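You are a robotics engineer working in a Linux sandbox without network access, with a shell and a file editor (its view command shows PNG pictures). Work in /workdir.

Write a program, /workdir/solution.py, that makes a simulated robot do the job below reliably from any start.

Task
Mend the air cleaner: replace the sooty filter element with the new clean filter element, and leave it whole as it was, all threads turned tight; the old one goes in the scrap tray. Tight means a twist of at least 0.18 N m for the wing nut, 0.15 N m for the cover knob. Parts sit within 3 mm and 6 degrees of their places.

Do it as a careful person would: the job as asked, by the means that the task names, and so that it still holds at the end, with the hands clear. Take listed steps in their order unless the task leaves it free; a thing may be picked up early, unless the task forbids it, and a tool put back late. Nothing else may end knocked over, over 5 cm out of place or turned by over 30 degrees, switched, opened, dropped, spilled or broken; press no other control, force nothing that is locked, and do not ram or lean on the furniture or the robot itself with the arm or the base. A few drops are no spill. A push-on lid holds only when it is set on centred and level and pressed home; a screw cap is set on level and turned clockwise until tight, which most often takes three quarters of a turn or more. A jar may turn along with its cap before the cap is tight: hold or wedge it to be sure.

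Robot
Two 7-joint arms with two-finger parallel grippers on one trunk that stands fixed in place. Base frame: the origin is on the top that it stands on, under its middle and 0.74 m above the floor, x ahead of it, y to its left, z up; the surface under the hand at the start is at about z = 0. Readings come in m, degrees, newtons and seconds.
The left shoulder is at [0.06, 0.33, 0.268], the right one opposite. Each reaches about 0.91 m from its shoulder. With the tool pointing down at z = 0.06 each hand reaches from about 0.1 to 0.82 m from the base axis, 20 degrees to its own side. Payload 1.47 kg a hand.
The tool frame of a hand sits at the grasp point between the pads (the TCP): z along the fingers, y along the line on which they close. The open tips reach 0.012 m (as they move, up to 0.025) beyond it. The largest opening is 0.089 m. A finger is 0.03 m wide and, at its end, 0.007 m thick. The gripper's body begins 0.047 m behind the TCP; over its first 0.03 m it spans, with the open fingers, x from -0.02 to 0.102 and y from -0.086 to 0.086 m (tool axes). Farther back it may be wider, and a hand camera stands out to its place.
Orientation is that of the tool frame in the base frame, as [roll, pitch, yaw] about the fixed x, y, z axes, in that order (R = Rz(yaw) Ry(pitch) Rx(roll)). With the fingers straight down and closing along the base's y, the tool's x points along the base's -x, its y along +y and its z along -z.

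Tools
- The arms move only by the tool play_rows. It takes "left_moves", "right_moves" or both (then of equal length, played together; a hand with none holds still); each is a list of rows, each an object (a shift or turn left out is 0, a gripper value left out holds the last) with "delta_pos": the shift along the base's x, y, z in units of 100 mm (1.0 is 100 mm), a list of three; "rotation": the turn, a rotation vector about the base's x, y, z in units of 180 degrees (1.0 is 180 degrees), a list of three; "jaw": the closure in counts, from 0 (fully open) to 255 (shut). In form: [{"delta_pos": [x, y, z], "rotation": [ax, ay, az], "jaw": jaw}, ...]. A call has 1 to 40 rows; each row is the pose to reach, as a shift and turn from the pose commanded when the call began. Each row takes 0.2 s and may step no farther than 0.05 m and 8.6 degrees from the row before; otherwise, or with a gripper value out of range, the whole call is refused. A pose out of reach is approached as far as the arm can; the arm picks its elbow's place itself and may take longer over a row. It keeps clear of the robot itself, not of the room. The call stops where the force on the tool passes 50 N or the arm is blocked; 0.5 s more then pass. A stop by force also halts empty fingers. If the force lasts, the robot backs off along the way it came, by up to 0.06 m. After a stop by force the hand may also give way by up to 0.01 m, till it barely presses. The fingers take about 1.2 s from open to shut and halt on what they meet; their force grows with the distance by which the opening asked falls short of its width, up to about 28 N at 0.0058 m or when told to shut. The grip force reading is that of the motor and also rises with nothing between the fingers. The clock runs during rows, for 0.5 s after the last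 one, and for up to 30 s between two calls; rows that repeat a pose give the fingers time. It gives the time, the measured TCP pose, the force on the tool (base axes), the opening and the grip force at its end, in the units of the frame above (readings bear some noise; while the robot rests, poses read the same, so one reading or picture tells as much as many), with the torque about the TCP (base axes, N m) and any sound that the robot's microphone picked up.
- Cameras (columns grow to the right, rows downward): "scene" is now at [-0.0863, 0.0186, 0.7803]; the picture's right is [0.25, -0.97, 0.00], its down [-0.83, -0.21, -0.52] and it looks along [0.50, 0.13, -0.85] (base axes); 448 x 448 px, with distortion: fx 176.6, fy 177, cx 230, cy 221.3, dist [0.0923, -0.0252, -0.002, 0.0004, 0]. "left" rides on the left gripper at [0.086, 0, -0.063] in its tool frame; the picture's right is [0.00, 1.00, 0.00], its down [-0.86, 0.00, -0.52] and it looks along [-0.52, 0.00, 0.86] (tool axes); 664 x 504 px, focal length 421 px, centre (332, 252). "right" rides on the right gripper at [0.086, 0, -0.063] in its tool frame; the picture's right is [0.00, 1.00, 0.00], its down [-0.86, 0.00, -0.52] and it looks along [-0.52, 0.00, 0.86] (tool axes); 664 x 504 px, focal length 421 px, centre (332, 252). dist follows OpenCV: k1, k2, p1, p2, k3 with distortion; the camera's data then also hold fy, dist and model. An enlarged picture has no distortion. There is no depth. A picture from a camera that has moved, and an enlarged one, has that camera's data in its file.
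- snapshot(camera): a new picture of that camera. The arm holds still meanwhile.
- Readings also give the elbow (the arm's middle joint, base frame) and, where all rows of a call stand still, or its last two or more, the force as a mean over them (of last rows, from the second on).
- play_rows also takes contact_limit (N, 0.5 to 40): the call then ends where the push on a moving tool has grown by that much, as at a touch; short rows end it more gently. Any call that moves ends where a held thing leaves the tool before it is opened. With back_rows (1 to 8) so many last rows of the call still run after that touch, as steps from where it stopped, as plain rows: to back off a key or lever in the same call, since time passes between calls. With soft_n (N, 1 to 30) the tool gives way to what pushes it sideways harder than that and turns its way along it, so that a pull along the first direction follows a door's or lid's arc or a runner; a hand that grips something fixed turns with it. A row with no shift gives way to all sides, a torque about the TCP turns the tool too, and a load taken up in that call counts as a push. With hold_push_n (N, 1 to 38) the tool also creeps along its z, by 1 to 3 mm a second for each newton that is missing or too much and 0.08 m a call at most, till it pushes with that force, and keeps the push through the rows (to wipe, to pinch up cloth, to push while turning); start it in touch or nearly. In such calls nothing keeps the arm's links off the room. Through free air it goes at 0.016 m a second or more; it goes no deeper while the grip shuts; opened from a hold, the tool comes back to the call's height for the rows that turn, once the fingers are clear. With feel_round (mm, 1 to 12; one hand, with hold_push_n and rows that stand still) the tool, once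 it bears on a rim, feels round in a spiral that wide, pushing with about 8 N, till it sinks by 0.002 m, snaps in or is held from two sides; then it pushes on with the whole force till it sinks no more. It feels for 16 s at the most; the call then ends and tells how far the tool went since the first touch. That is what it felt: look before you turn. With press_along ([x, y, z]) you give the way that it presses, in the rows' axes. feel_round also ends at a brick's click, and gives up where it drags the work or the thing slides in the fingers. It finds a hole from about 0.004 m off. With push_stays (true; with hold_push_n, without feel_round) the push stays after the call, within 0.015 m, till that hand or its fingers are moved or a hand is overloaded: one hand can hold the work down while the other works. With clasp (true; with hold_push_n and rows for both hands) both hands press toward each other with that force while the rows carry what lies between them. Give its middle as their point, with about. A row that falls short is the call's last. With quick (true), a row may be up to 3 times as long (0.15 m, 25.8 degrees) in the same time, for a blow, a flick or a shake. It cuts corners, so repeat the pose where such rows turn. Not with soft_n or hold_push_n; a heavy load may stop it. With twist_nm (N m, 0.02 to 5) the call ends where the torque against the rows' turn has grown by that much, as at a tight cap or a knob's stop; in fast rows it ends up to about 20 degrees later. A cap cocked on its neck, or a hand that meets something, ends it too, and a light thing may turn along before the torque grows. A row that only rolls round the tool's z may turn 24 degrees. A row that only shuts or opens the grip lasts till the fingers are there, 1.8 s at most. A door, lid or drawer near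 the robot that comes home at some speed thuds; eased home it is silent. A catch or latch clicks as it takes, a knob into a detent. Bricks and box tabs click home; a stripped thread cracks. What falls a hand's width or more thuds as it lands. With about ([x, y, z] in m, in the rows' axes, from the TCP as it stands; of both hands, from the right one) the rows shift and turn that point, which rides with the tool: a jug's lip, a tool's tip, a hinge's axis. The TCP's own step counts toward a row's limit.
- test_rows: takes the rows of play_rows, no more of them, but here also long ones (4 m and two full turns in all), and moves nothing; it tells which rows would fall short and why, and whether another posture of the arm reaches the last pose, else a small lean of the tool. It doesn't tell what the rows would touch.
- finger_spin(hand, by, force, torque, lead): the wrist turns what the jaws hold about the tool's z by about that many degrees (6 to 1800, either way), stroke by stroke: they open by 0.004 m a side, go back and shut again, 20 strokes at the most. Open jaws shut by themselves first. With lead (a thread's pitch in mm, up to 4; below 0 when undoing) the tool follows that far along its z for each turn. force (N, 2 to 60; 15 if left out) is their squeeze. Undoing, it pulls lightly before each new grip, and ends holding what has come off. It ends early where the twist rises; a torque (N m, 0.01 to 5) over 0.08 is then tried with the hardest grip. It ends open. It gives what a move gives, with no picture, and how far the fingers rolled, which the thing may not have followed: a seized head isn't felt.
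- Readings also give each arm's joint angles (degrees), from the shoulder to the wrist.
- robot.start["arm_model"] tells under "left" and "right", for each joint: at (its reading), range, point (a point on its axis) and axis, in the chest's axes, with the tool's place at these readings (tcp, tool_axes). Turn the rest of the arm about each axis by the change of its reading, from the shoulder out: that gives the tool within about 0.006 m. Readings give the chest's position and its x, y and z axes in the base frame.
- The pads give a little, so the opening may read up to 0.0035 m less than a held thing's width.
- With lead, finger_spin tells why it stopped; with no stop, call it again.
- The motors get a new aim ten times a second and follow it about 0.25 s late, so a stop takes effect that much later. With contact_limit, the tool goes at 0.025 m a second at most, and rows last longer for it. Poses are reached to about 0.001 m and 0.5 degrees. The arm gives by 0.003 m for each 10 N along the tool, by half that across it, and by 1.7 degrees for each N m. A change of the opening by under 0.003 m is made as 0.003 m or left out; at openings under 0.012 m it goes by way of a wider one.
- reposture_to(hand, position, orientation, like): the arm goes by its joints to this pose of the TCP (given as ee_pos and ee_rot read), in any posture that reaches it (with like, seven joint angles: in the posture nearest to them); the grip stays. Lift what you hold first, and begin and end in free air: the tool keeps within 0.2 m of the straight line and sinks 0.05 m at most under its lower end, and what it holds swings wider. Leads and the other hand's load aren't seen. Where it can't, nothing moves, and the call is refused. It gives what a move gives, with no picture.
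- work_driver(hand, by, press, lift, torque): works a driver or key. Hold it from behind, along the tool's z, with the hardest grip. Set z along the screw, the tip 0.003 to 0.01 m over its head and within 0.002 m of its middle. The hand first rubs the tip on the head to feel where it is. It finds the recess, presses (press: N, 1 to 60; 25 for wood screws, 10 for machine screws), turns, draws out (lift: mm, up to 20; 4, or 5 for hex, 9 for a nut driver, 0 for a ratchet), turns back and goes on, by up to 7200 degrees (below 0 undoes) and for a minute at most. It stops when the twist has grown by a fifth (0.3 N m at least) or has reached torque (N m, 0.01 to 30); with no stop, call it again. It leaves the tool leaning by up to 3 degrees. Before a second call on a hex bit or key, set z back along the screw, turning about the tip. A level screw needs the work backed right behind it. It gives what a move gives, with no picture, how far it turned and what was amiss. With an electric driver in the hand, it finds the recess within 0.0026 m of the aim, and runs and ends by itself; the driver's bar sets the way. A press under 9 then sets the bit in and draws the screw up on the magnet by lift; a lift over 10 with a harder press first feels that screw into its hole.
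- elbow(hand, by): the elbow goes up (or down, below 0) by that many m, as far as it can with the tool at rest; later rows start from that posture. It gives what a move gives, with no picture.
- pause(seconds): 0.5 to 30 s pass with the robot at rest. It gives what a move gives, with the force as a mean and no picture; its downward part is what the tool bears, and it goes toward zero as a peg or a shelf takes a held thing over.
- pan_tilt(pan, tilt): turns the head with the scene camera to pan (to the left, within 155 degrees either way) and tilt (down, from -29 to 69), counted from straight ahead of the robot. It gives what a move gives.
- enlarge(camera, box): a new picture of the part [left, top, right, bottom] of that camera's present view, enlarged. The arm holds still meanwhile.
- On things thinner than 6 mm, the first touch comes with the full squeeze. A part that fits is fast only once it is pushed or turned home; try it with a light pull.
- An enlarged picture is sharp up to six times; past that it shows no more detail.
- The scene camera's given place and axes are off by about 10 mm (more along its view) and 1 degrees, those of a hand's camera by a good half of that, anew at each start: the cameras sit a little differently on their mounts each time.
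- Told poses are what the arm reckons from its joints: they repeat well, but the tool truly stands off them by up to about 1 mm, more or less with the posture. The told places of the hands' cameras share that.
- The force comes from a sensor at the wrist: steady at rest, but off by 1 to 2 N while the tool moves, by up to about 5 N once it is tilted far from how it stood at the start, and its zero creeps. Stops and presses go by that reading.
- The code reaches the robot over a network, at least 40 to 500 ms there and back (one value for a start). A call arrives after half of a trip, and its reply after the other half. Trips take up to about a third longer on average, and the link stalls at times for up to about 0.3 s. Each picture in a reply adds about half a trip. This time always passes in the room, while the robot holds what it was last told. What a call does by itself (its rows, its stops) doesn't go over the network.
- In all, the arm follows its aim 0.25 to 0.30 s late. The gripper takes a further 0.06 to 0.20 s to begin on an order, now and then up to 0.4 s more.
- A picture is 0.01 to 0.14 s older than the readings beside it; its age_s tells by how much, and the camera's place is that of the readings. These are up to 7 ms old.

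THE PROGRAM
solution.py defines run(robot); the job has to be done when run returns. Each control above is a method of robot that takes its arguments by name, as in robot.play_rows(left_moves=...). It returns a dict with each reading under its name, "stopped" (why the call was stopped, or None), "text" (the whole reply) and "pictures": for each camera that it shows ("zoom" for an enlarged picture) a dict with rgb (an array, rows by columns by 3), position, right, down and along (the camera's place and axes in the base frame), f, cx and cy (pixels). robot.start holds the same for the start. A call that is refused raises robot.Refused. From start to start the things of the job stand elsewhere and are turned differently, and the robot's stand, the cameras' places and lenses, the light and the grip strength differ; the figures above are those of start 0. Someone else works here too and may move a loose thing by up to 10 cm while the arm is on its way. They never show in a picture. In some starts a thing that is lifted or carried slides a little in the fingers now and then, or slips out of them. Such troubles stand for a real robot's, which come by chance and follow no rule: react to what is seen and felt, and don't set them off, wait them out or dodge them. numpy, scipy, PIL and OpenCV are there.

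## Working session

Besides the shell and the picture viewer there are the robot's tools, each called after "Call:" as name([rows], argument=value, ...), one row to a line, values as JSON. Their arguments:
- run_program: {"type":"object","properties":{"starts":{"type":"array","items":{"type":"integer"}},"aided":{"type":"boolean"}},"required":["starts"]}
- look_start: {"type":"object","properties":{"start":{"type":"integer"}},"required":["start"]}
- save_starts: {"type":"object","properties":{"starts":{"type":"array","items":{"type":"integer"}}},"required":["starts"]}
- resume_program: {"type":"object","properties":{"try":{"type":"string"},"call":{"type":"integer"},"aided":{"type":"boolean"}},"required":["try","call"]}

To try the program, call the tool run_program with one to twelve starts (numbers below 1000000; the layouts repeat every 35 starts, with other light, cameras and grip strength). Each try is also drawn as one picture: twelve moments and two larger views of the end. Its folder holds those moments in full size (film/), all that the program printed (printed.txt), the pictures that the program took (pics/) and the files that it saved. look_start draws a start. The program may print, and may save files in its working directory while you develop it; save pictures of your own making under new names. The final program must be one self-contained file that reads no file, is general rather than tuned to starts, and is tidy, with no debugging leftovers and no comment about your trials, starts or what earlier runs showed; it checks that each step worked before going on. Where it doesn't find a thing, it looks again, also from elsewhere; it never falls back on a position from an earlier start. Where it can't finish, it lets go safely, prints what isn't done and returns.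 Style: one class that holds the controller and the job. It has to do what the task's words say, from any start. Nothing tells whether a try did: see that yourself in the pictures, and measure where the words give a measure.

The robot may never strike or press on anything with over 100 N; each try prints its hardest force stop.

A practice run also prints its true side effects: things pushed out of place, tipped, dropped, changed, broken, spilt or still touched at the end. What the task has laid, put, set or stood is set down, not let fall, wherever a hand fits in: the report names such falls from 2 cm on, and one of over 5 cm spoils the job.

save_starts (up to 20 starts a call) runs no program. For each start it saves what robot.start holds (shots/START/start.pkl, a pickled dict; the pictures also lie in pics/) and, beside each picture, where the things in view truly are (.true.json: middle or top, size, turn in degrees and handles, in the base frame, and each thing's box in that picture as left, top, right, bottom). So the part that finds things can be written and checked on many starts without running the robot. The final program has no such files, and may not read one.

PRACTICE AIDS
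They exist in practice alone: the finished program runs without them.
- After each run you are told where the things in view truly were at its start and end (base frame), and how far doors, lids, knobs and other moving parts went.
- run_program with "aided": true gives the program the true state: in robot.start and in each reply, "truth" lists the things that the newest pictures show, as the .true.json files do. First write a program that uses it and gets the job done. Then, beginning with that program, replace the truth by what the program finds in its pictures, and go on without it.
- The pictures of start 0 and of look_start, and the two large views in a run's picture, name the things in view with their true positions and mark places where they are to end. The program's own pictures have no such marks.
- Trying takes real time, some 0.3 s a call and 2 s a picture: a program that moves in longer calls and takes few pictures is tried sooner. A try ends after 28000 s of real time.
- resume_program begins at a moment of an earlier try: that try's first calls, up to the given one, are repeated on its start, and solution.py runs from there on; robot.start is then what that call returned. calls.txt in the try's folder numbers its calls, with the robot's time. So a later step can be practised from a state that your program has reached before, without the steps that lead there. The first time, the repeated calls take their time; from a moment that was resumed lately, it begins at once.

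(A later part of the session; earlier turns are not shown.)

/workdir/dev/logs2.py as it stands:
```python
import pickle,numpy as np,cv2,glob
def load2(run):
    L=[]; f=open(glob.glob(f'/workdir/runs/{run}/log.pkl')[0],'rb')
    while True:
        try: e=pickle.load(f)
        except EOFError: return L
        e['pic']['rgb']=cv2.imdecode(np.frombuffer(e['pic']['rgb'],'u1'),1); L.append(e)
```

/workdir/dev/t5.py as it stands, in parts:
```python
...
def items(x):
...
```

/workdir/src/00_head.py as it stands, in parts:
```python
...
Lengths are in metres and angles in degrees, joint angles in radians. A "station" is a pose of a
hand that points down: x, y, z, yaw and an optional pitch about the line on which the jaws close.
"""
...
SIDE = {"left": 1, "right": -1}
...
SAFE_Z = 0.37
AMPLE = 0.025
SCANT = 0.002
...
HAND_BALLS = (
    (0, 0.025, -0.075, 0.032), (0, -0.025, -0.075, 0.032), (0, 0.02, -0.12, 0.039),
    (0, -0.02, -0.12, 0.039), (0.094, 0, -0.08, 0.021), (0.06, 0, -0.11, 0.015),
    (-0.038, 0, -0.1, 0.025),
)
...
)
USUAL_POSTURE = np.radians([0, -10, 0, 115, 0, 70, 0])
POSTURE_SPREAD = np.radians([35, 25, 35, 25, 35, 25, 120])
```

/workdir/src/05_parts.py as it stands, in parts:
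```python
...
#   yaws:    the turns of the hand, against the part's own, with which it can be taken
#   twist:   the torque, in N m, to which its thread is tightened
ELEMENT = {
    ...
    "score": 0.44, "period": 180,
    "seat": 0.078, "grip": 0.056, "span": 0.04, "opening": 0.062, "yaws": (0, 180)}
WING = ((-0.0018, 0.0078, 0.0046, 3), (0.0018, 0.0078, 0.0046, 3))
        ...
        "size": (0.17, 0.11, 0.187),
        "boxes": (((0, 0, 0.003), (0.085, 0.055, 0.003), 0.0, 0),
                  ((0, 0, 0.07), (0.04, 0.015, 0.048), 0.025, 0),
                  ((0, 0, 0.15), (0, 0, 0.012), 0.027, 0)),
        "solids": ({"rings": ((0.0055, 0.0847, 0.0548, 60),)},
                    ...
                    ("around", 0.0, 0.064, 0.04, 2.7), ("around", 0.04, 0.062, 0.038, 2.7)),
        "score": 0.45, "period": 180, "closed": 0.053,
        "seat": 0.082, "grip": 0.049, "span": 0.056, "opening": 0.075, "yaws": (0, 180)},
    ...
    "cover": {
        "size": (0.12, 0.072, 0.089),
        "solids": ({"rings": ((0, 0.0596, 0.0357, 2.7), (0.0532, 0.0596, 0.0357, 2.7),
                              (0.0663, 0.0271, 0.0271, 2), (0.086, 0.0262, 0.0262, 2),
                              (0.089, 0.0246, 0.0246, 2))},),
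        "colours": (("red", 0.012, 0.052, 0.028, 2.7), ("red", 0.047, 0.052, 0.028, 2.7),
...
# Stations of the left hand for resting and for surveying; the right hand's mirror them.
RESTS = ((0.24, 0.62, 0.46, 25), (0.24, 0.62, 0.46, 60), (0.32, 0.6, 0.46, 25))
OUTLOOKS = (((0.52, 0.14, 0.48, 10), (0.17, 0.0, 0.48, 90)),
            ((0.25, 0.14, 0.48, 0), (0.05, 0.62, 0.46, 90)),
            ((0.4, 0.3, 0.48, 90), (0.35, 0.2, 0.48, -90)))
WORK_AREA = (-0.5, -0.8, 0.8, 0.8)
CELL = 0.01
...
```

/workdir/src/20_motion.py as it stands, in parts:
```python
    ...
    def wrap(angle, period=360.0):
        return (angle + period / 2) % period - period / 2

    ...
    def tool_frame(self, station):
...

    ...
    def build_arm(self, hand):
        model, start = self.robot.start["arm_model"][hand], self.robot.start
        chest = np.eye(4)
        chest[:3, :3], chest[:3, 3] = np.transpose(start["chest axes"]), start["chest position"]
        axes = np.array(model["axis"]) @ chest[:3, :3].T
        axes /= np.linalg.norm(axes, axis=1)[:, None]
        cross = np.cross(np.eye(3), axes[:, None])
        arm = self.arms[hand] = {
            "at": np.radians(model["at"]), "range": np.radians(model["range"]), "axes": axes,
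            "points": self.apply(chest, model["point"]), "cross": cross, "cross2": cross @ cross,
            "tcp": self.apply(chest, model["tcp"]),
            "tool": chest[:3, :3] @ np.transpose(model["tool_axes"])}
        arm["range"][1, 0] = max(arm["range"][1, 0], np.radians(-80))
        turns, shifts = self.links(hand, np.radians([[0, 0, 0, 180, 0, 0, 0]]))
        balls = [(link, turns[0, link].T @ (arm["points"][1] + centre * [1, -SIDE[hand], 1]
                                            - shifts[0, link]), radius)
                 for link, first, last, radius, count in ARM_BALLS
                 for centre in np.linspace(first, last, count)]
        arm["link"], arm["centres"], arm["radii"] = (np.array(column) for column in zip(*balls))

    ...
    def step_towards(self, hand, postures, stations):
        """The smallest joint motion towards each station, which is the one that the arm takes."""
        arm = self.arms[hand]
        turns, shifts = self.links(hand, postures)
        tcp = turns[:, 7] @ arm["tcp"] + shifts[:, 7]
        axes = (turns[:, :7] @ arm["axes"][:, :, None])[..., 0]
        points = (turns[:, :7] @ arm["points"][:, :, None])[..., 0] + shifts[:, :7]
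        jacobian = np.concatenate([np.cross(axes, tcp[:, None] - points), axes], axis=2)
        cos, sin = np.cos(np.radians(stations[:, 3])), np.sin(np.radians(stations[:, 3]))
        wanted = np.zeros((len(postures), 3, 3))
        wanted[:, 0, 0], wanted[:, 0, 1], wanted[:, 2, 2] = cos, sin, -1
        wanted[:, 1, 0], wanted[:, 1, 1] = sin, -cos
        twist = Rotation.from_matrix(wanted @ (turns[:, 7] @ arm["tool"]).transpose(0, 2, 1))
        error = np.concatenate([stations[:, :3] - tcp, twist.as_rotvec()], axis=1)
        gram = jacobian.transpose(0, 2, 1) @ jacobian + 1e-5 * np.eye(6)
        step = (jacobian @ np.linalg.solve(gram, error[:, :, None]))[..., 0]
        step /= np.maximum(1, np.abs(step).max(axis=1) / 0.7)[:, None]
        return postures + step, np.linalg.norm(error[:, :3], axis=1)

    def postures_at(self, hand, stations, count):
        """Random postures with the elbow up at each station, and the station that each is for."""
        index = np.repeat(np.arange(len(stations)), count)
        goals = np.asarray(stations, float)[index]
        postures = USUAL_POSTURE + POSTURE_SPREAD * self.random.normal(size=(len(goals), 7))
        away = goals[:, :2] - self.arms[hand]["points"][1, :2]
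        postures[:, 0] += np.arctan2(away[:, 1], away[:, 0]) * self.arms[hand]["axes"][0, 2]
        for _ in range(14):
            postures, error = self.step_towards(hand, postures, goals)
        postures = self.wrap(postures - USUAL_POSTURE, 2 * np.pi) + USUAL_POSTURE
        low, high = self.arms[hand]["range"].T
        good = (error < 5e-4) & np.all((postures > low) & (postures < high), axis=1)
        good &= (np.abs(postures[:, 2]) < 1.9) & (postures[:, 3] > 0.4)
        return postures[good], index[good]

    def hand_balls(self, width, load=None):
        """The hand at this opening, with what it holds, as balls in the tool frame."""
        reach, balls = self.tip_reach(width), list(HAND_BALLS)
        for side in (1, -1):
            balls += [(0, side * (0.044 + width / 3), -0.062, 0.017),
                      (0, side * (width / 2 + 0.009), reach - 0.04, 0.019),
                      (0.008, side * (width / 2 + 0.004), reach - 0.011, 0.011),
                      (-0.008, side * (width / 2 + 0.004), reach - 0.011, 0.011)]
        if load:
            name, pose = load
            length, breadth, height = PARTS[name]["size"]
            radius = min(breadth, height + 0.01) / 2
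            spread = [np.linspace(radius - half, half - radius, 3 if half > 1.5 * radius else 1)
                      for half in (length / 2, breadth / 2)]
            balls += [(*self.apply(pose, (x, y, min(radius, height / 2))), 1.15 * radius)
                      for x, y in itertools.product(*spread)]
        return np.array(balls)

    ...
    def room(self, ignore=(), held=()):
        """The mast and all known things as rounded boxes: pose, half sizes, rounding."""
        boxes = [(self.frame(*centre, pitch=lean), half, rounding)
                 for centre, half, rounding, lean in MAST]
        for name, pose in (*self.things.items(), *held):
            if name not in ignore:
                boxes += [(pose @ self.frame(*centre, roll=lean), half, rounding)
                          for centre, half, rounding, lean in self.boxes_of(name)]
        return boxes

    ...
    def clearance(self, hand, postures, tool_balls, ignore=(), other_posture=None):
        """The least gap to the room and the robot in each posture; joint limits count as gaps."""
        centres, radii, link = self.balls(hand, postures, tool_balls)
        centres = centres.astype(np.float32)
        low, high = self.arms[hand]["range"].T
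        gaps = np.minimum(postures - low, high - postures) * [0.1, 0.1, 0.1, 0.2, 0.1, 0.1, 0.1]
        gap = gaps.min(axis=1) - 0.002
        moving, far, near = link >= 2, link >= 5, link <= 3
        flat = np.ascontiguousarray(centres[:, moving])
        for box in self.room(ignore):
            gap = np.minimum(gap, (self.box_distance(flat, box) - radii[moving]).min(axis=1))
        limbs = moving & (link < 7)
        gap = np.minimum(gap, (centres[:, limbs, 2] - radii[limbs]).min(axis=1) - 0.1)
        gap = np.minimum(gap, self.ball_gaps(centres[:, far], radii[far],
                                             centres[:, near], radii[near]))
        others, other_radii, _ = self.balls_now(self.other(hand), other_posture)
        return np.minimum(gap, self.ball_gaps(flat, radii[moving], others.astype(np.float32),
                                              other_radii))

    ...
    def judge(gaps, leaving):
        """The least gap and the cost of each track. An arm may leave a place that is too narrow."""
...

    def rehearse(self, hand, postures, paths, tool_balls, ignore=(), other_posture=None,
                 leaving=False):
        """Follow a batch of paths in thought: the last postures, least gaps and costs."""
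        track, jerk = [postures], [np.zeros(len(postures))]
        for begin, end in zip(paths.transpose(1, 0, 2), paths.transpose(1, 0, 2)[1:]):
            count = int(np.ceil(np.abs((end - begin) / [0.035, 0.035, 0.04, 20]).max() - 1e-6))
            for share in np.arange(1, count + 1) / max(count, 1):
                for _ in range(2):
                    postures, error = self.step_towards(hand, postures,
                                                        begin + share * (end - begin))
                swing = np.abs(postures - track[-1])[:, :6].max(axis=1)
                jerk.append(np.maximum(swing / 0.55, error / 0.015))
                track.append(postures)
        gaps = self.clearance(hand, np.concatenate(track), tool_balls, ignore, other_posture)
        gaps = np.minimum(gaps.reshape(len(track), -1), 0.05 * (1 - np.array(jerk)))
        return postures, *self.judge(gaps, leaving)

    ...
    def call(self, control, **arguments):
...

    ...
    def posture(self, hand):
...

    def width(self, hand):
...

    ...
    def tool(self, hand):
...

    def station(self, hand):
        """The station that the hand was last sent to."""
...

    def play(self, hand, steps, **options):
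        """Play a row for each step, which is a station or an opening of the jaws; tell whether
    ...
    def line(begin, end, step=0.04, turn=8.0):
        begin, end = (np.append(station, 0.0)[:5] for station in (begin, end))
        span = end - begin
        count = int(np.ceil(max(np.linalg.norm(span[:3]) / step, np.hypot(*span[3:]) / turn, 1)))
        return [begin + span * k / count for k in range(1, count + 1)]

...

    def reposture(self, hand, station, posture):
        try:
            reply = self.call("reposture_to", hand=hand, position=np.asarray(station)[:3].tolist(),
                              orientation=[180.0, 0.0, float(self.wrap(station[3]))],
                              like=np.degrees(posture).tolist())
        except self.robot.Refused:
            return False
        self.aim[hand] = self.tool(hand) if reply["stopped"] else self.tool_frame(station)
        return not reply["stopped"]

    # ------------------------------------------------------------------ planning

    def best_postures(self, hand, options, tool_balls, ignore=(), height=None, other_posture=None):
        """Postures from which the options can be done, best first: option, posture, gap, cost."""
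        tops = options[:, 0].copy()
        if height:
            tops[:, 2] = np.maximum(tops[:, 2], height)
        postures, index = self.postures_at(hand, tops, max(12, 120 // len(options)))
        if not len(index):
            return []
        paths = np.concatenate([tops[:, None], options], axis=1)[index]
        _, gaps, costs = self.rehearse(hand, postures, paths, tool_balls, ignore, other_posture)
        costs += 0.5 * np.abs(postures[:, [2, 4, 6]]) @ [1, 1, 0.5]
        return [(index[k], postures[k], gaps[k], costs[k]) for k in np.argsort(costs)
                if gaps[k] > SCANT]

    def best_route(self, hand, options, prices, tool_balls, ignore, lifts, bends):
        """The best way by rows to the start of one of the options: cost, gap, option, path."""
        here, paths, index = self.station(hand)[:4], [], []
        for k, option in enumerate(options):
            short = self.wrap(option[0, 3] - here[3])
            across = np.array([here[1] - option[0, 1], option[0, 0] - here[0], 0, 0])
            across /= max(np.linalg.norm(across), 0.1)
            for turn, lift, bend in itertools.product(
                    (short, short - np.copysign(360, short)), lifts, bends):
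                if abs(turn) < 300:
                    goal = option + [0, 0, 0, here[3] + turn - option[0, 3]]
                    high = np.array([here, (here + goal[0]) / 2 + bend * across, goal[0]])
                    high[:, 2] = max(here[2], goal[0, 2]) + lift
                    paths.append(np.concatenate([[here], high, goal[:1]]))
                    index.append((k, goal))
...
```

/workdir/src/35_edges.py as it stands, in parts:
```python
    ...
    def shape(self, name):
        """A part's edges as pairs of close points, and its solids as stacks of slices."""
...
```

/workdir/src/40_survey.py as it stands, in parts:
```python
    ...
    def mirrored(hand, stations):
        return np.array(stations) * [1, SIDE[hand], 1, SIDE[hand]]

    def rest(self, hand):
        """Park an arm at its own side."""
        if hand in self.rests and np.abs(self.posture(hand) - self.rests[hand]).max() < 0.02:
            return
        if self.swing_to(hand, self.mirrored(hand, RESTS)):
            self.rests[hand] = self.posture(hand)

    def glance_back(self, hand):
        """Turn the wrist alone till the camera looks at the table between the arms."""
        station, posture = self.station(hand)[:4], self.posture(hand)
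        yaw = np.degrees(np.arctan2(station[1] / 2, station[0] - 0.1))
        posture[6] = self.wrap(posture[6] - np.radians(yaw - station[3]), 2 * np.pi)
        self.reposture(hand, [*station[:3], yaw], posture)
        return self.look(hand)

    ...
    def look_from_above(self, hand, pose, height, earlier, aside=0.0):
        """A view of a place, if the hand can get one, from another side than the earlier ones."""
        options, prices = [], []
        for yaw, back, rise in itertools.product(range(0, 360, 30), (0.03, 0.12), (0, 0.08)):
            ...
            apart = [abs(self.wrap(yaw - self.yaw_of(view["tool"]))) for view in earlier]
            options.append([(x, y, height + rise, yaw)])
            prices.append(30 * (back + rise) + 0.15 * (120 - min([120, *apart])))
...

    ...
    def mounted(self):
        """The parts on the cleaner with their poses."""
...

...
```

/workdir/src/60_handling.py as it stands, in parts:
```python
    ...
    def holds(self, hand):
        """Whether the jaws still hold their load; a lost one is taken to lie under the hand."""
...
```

View /tmp/a.png

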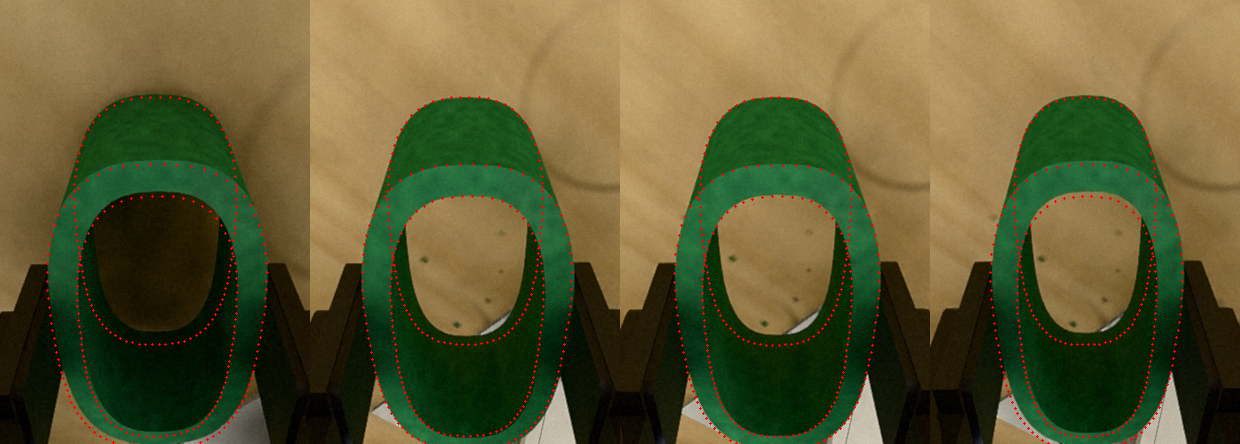

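```bash
cd /workdir; cp -r src /tmp/src_v1; python3 - <<'EOF'
import re
def sub(f,a,b,cnt=1):
    s=open(f).read(); assert s.count(a)>=1,(f,a); open(f,'w').write(s.replace(a,b) if cnt==0 else s.replace(a,b,cnt))
f='src/00_head.py'
sub(f,'''hand that points down: x, y, z, yaw and an optional pitch about the line on which the jaws close.''','''hand that points down: x, y, z, yaw and its lean about the line on which the jaws close.''')
sub(f,'''USUAL_POSTURE = np.radians([0, -10, 0, 115, 0, 70, 0])
POSTURE_SPREAD = np.radians([35, 25, 35, 25, 35, 25, 120])
''','''# The joint angles that are preferred, and the price per radian of straying from each.
WORKING = np.radians([0, -10, 0, 115, 0, 70, 0]), np.array([0, 0, 0.5, 0, 0.5, 0, 0.25])
RESTING = np.radians([-135, 14, 100, 85, 0, 100, 0]), np.array([6, 12, 0, 0, 0, 0, 0.25])
''')
f='src/05_parts.py'
sub(f,'''        "boxes": (((0, 0, 0.003), (0.085, 0.055, 0.003), 0.0, 0),
                  ((0, 0, 0.07), (0.04, 0.015, 0.048), 0.025, 0),
                  ((0, 0, 0.15), (0, 0, 0.012), 0.027, 0)),''','''        "boxes": (((0, 0, 0.003), (0.085, 0.055, 0.003), 0.0, 0),
                  ((0, 0, 0.04), (0.05, 0.025, 0.033), 0.015, 0),
                  ((0, 0, 0.12), (0, 0, 0.052), 0.006, 0)),''')
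sub(f,'''        "size": (0.12, 0.072, 0.089),
''','''        "size": (0.12, 0.072, 0.089),
        "boxes": (((0, 0, 0.03), (0.042, 0.018, 0.015), 0.02, 0),
                  ((0, 0, 0.06), (0.012, 0.012, 0.016), 0.015, 0)),
''')
sub(f,'''"seat": 0.078, "grip": 0.056, "span": 0.04, "opening": 0.062, "yaws": (0, 180)}''','''"seat": 0.078, "grip": 0.056, "span": 0.04, "opening": 0.058, "yaws": (0, 180), "slack": 0.024}''')
sub(f,'''#   twist:   the torque''','''#   slack:   how far off its middle it may be taken
#   twist:   the torque''')
sub(f,'"closed": 0.053','"closed": 0.051')
sub(f,'''RESTS = ((0.24, 0.62, 0.46, 25), (0.24, 0.62, 0.46, 60), (0.32, 0.6, 0.46, 25))
OUTLOOKS = (((0.52, 0.14, 0.48, 10), (0.17, 0.0, 0.48, 90)),
            ((0.25, 0.14, 0.48, 0), (0.05, 0.62, 0.46, 90)),
            ((0.4, 0.3, 0.48, 90), (0.35, 0.2, 0.48, -90)))
''','''RESTS = ((0.34, 0.64, 0.46, 25, 0), (0.34, 0.64, 0.46, 60, 0))
OUTLOOKS = (((0.52, 0.14, 0.48, 10, 0), (0.17, 0.0, 0.48, 90, 0)),
            ((0.25, 0.14, 0.48, 0, 0), (0.05, 0.62, 0.46, 90, 0)),
            ((0.4, 0.3, 0.48, 90, 0), (0.35, 0.2, 0.48, -90, 0)))
LEANS = (0, 22, -22, 45, -45)
''')
f='src/20_motion.py'
sub(f,'''        arm["range"][1, 0] = max(arm["range"][1, 0], np.radians(-80))
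''','''        arm["range"][5, 0] = 0.0
''')
sub(f,'''        cos, sin = np.cos(np.radians(stations[:, 3])), np.sin(np.radians(stations[:, 3]))
        wanted = np.zeros((len(postures), 3, 3))
        wanted[:, 0, 0], wanted[:, 0, 1], wanted[:, 2, 2] = cos, sin, -1
        wanted[:, 1, 0], wanted[:, 1, 1] = sin, -cos
''','''        wanted = Rotation.from_euler("ZY", stations[:, 3:], degrees=True).as_matrix() * [1, -1, -1]
''')
s=open(f).read()
a=s.index('    def postures_at'); b=s.index('    def hand_balls')
s=s[:a]+'''    def postures_at(self, hand, stations, count):
        """Random postures at each station, and the station that each is for."""
        index = np.repeat(np.arange(len(stations)), count)
        goals = stations[index]
        spread = np.radians([0, 40, 75, 25, 30, 25, 120])
        postures = WORKING[0] + spread * self.random.normal(size=(len(goals), 7))
        away = goals[:, :2] - self.arms[hand]["points"][1, :2]
        postures[:, 0] = np.arctan2(away[:, 1], away[:, 0]) * self.arms[hand]["axes"][0, 2]
        postures[:, 0] -= postures[:, 2]
        for _ in range(14):
            postures, error = self.step_towards(hand, postures, goals)
        postures = self.wrap(postures - WORKING[0], 2 * np.pi) + WORKING[0]
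        low, high = self.arms[hand]["range"].T
        good = (error < 5e-4) & np.all((postures > low) & (postures < high), axis=1)
        good &= (np.abs(postures[:, 4]) < 1.8) & (postures[:, 3] > 0.4)
        return postures[good], index[good]

'''+s[b:]
open(f,'w').write(s)
sub(f,'''        for name, pose in (*self.things.items(), *held):
            if name not in ignore:
''','''        mounted = self.mounted() if "cleaner" in set(self.things) - set(ignore) else []
        for name, pose in (*self.things.items(), *mounted, *held):
            if name not in ignore:
''')
sub(f,'''        limbs = moving & (link < 7)
        gap = np.minimum(gap, (centres[:, limbs, 2] - radii[limbs]).min(axis=1) - 0.1)
''','''        body = np.arange(len(link)) < len(self.arms[hand]["link"]) + len(HAND_BALLS)
        lowest = centres[..., 2] - radii - np.where(link < 7, 0.08, 0.01)
        gap = np.minimum(gap, lowest[:, moving & body].min(axis=1))
''')
sub(f,'[0.035, 0.035, 0.04, 20]','[0.035, 0.035, 0.04, 20, 9]')
sub(f,'''        begin, end = (np.append(station, 0.0)[:5] for station in (begin, end))
        span = end - begin
''','''        span = np.subtract(end, begin)
''')
s=open(f).read()
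a=s.index('    def reposture')
s=s[:a]+'''    def reposture(self, hand, station, posture):
        x, y, z, yaw, lean = map(float, station)
        try:
            reply = self.call("reposture_to", hand=hand, position=[x, y, z],
                              orientation=[180.0, lean, self.wrap(yaw)],
                              like=np.degrees(posture).tolist())
        except self.robot.Refused:
            return False
        self.aim[hand] = self.tool(hand) if reply["stopped"] else self.tool_frame(station)
        return not reply["stopped"]

    # ------------------------------------------------------------------ planning

    def best_postures(self, hand, options, tool_balls, ignore=(), height=0.0, prices=0.0,
                      liking=WORKING, other_posture=None):
        """Postures from which the options can be done, best first: option, posture and cost."""
        tops = options[:, 0].copy()
        tops[:, 2] = np.maximum(tops[:, 2], height)
        postures, index = self.postures_at(hand, tops, max(24, 240 // len(options)))
        if not len(index):
            return []
        paths = np.concatenate([tops[:, None], options], axis=1)[index]
        _, gaps, costs = self.rehearse(hand, postures, paths, tool_balls, ignore, other_posture)
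        costs += np.abs(postures - liking[0]) @ liking[1] + (np.zeros(len(options)) + prices)[index]
        return [(index[k], postures[k], costs[k]) for k in np.argsort(costs) if gaps[k] > SCANT]

    def best_route(self, hand, options, prices, tool_balls, ignore, detours):
        """The best way by rows to the start of one of the options: cost, gap, option and path.
        Each option is tried straight, turning either way, and then come some random detours."""
        here = self.station(hand)
        tries = np.arange(4 * len(options) + detours)
        index, goals = tries % len(options), options[tries % len(options)]
        turns = self.wrap(goals[:, 0, 3] - here[3])
        turns -= np.copysign(360, turns) * (tries // len(options) % 2) * (np.abs(turns) > 60)
        goals[..., 3] += (here[3] + turns - goals[:, 0, 3])[:, None]
        paths = np.linspace(here, goals[:, 0], 3, axis=1)[:, [0, 0, 1, 2, 2]]
        paths[:, 1:4, 2] = paths[..., 2].max(axis=1, keepdims=True)
        paths[:, 1:4, 2] += 0.06 * (tries // len(options) // 2 % 2)[:, None]
        scale = self.random.uniform(size=(detours, 1, 1)) * [0.12, 0.12, 0.08, 50, 0]
        paths[len(paths) - detours:, 1:4] += scale * self.random.normal(size=(detours, 3, 5))
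        paths[:, 1:4, 2] = np.maximum(paths[:, 1:4, 2], paths[:, [0, 4], 2].min(axis=1)[:, None])
        postures = np.tile(self.posture(hand), (len(paths), 1))
        postures, gaps, costs = self.rehearse(hand, postures, paths, tool_balls, leaving=True)
        _, end_gaps, end_costs = self.rehearse(hand, postures, goals, tool_balls, ignore)
        legs = np.diff(paths, axis=1)
        costs += np.maximum(np.linalg.norm(legs[..., :3], axis=2) / 0.2,
                            np.abs(legs[..., 3]) / 40).sum(axis=1) / 2
        costs += end_costs + prices[index] + 0.5 * np.abs(postures[:, [2, 4]]).sum(axis=1)
        gaps = np.minimum(gaps, end_gaps)
        best = np.argmin(costs + 1e3 * (gaps < SCANT))
        return costs[best], gaps[best], index[best], paths[best]

    def follow(self, hand, path):
        """Go along a route, coming to rest only at its first and last corner."""
        for legs in (path[:2], path[1:4], path[3:]):
            steps = [step for begin, end in zip(legs, legs[1:]) for step in self.line(begin, end)]
            if np.ptp(legs, axis=0).max() > 1e-3 and not self.play(hand, steps):
                return False
        return True

    def change_posture(self, hand, choices, options, tool_balls, height):
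        """Go by the joints, above everything on the table, to one of the chosen postures."""
        here = self.station(hand)
        if here[2] < height - 0.01:
            tops = np.array([[(here[0] + x, here[1] + y, height, here[3], 0)]
                             for x, y in itertools.product((0, 0.09, -0.09), repeat=2)])
            _, gap, _, path = self.best_route(hand, tops, np.zeros(9), tool_balls, (), 60)
            if gap < SCANT or not self.follow(hand, path):
                return False
        choices = choices[:80]
        start, goals = self.posture(hand), np.array([posture for _, posture, _ in choices])
        sweeps = np.linspace(start, goals, 25)
        gaps = self.clearance(hand, sweeps.reshape(-1, 7), tool_balls).reshape(sweeps.shape[:2])
        gaps, costs = self.judge(gaps, True)
        costs += [cost for _, _, cost in choices] + 0.5 * np.abs(goals - start).sum(axis=1)
        costs += 3 * (np.abs(goals[:, 1]) < 0.14)
        for k in [k for k in np.argsort(costs) if gaps[k] > SCANT][:4]:
            goal = options[choices[k][0], 0].copy()
            goal[2] = max(goal[2], height)
            if self.reposture(hand, goal, goals[k]):
                return True
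        return False

    def approach(self, hand, options, width=None, ignore=(), prices=0.0):
        """Take the hand to the first station of one of the options, each a short path that it has
        to be able to follow from there. Returns the option's number, or None."""
        options = np.array(options, float)
        prices, load = np.zeros(len(options)) + prices, self.loads[hand]
        tool_balls = self.hand_balls(self.width(hand) if width is None else width, load)
        height = SAFE_Z + (max(0.0, load[1][2, 3] - 0.025) if load else 0.0)
        for attempt in range(4):
            cost, gap, k, path = self.best_route(hand, options, prices, tool_balls, ignore, 0)
            if gap < 0.6 * AMPLE or prices[k] > prices.min() + 6:
                cost, gap, k, path = self.best_route(hand, options, prices, tool_balls, ignore, 300)
            if gap < SCANT or attempt == 0 and (gap < 0.6 * AMPLE or prices[k] > prices.min() + 6):
                choices = self.best_postures(hand, options, tool_balls, ignore, height, prices)
                if choices and (gap < SCANT or choices[0][2] + 7 < cost):
                    self.change_posture(hand, choices, options, tool_balls, height)
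                    continue
                if gap < SCANT:
                    return None
            if self.follow(hand, path):
                return k
            if load and not self.holds(hand):
                return None
        return None

    def swing_to(self, hand, stations, liking=WORKING):
        """Take an empty hand to one of some high stations, in a roomy posture."""
        options = np.array(stations, float)[:, None]
        tool_balls = self.hand_balls(self.width(hand))
        choices = self.best_postures(hand, options, tool_balls, liking=liking)
        if choices and self.change_posture(hand, choices, options, tool_balls, SAFE_Z):
            return True
        if self.approach(hand, options) is None:
            return False
        if choices:
            self.change_posture(hand, choices, options, tool_balls, SAFE_Z)
        return True
'''
open(f,'w').write(s)
f='src/40_survey.py'
sub(f,'[1, SIDE[hand], 1, SIDE[hand]]','[1, SIDE[hand], 1, SIDE[hand], 1]')
sub(f,'self.mirrored(hand, RESTS))','self.mirrored(hand, RESTS), RESTING)')
sub(f,'self.station(hand)[:4], self.posture(hand)','self.station(hand), self.posture(hand)')
sub(f,'[*station[:3], yaw], posture','[*station[:3], yaw, 0], posture')
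sub(f,'[(x, y, height + rise, yaw)]','[(x, y, height + rise, yaw, 0)]')
EOF
```

```text
(no output)
```

```bash
cd /workdir/dev; cat > t10.py <<'EOF'
import sys,pickle; sys.path[:0]=['/workdir','/workdir/dev']
import numpy as np,cv2
from logs2 import load2
ims=[]
for s in (7,22,33,27):
    L=load2(f'023_start{s}'); row=[]
    for nm in ('nut','knob'):
        e=[e for e in L if any(l and l[0]==nm for l in e['mem']['loads'].values())][0]
        row.append(cv2.resize(e['pic']['rgb'][170:370,232:432,::-1],None,fx=1.6,fy=1.6,interpolation=cv2.INTER_CUBIC))
    e=[e for e in L if list(e['mem']['stack'])[-1:]==['nut']][-1]
    row.append(cv2.resize(e['pic']['rgb'][130:330,232:432,::-1],None,fx=1.6,fy=1.6,interpolation=cv2.INTER_CUBIC))
    ims.append(np.vstack(row))
cv2.imwrite('/tmp/a.png',np.hstack(ims))
EOF
python3 t10.py; grep -h "measure nut\|measure knob" ../runs/023*/out.txt
```

```text
[44 96] measure knob shift [ 0.1  0.  -0.1  0.2  0.   0. ] merit 0.77 err [-0.3  0.  -0.1  0.4]  0.1s
[105 227] measure knob shift [-0.6 -0.  -0.7 -0.   0.3 -0. ] merit 0.76 err [ 0.3 -0.4 -0.8  0.1]  0.3s
[114 240] measure knob shift [-0.4 -0.7  0.2 -0.1  0.   0. ] merit 0.80 err [ 0.4 -0.4  0.2 -0.1]  0.2s
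[142 290] measure nut shift [-0.  -0.1 -0.2 -0.5  0.   0. ] merit 0.58 err [ 0.1 -0.3 -0.2 -0.2]  0.1s
[202 427] measure nut shift [ 0.1  0.3 -0.8 -2.  -0.2  0. ] merit 0.40 err [-0.4  0.4  0.5 16.9]  0.4s
[211 441] measure nut shift [  0.2  -0.    0.  -18.    0.    0. ] merit 0.66 err [-0.  -0.2  0.   0. ]  0.5s
[42 104] measure knob shift [-0.   0.2 -0.2 -0.   0.   0. ] merit 0.87 err [ 0.  -0.7 -0.2 -0.3]  0.1s
[103 242] measure knob shift [-0.1 -0.2 -0.4  0.5  0.   0. ] merit 0.76 err [ 0.3 -1.1  0.  -0.5]  0.3s
[112 258] measure knob shift [-0.2  0.6 -0.1  0.1  0.   0. ] merit 0.87 err [ 0.5 -0.3 -0.1  0.1]  0.2s
[140 309] measure nut shift [-0.   0.  -0.6  0.   0.   0. ] merit 0.47 err [ 0.4 -0.7 -0.6 -0.2]  0.1s
[200 452] measure nut shift [ 0.9 -0.2  0.3 -0.2  0.4  0. ] merit 0.45 err [ 0.2  0.1 -0.2 18.9]  0.7s
[209 467] measure nut shift [ -0.    0.2  -0.  -19.3   0.    0. ] merit 0.60 err [ 0.2 -0.1 -0.  -0.3]  0.6s
[43 88] measure knob shift [-0.1 -0.1 -0.2  0.   0.   0. ] merit 0.85 err [ 0.9 -0.3 -0.2 -0.4]  0.1s
[104 208] measure knob shift [-0.5 -0.3 -0.5  0.4  0.2  0. ] merit 0.78 err [ 1.6 -0.3 -0.4 -1. ]  0.4s
[113 221] measure knob shift [-0.5 -0.4 -0.2  0.4  0.   0. ] merit 0.85 err [ 0.4  0.  -0.2 -0.6]  0.2s
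[141 265] measure nut shift [-0.  -0.  -0.8 -1.3  0.   0. ] merit 0.49 err [ 0.7 -0.1 -0.8 -1.8]  0.1s
[201 391] measure nut shift [ 1.8 -0.2  0.6 -1.5 -0.1  0. ] merit 0.48 err [ 1.6  0.7  0.9 17.3]  0.3s
[210 403] measure nut shift [  0.3  -0.4   0.  -17.2   0.    0. ] merit 0.62 err [ 1.6 -0.3  0.  -0.2]  0.5s
[44 85] measure knob shift [-0.1  0.   0.4  0.1  0.   0. ] merit 0.85 err [ 1.  -0.7  0.4 -0. ]  0.1s
[104 202] measure knob shift [ 0.5 -0.2 -1.5  0.3  0.5 -0. ] merit 0.77 err [ 1.2 -0.7  0.1 -0.5]  0.3s
[113 214] measure knob shift [-1.5 -0.   0.2  0.   0.   0. ] merit 0.76 err [ 1.5 -1.   0.2  0. ]  0.2s
[141 254] measure nut shift [-0.  -0.  -0.1 -0.7  0.   0. ] merit 0.57 err [ 0.9 -0.7 -0.1 -0.8]  0.1s
[201 374] measure nut shift [ 1.7 -0.   0.8 -1.9 -0.5 -0. ] merit 0.45 err [ 2.2  0.4  1.1 17.1]  0.3s
[210 386] measure nut shift [  1.8   0.5   0.1 -15.6   0.    0. ] merit 0.65 err [ 1.1 -0.6  0.1  1.4]  0.5s
```

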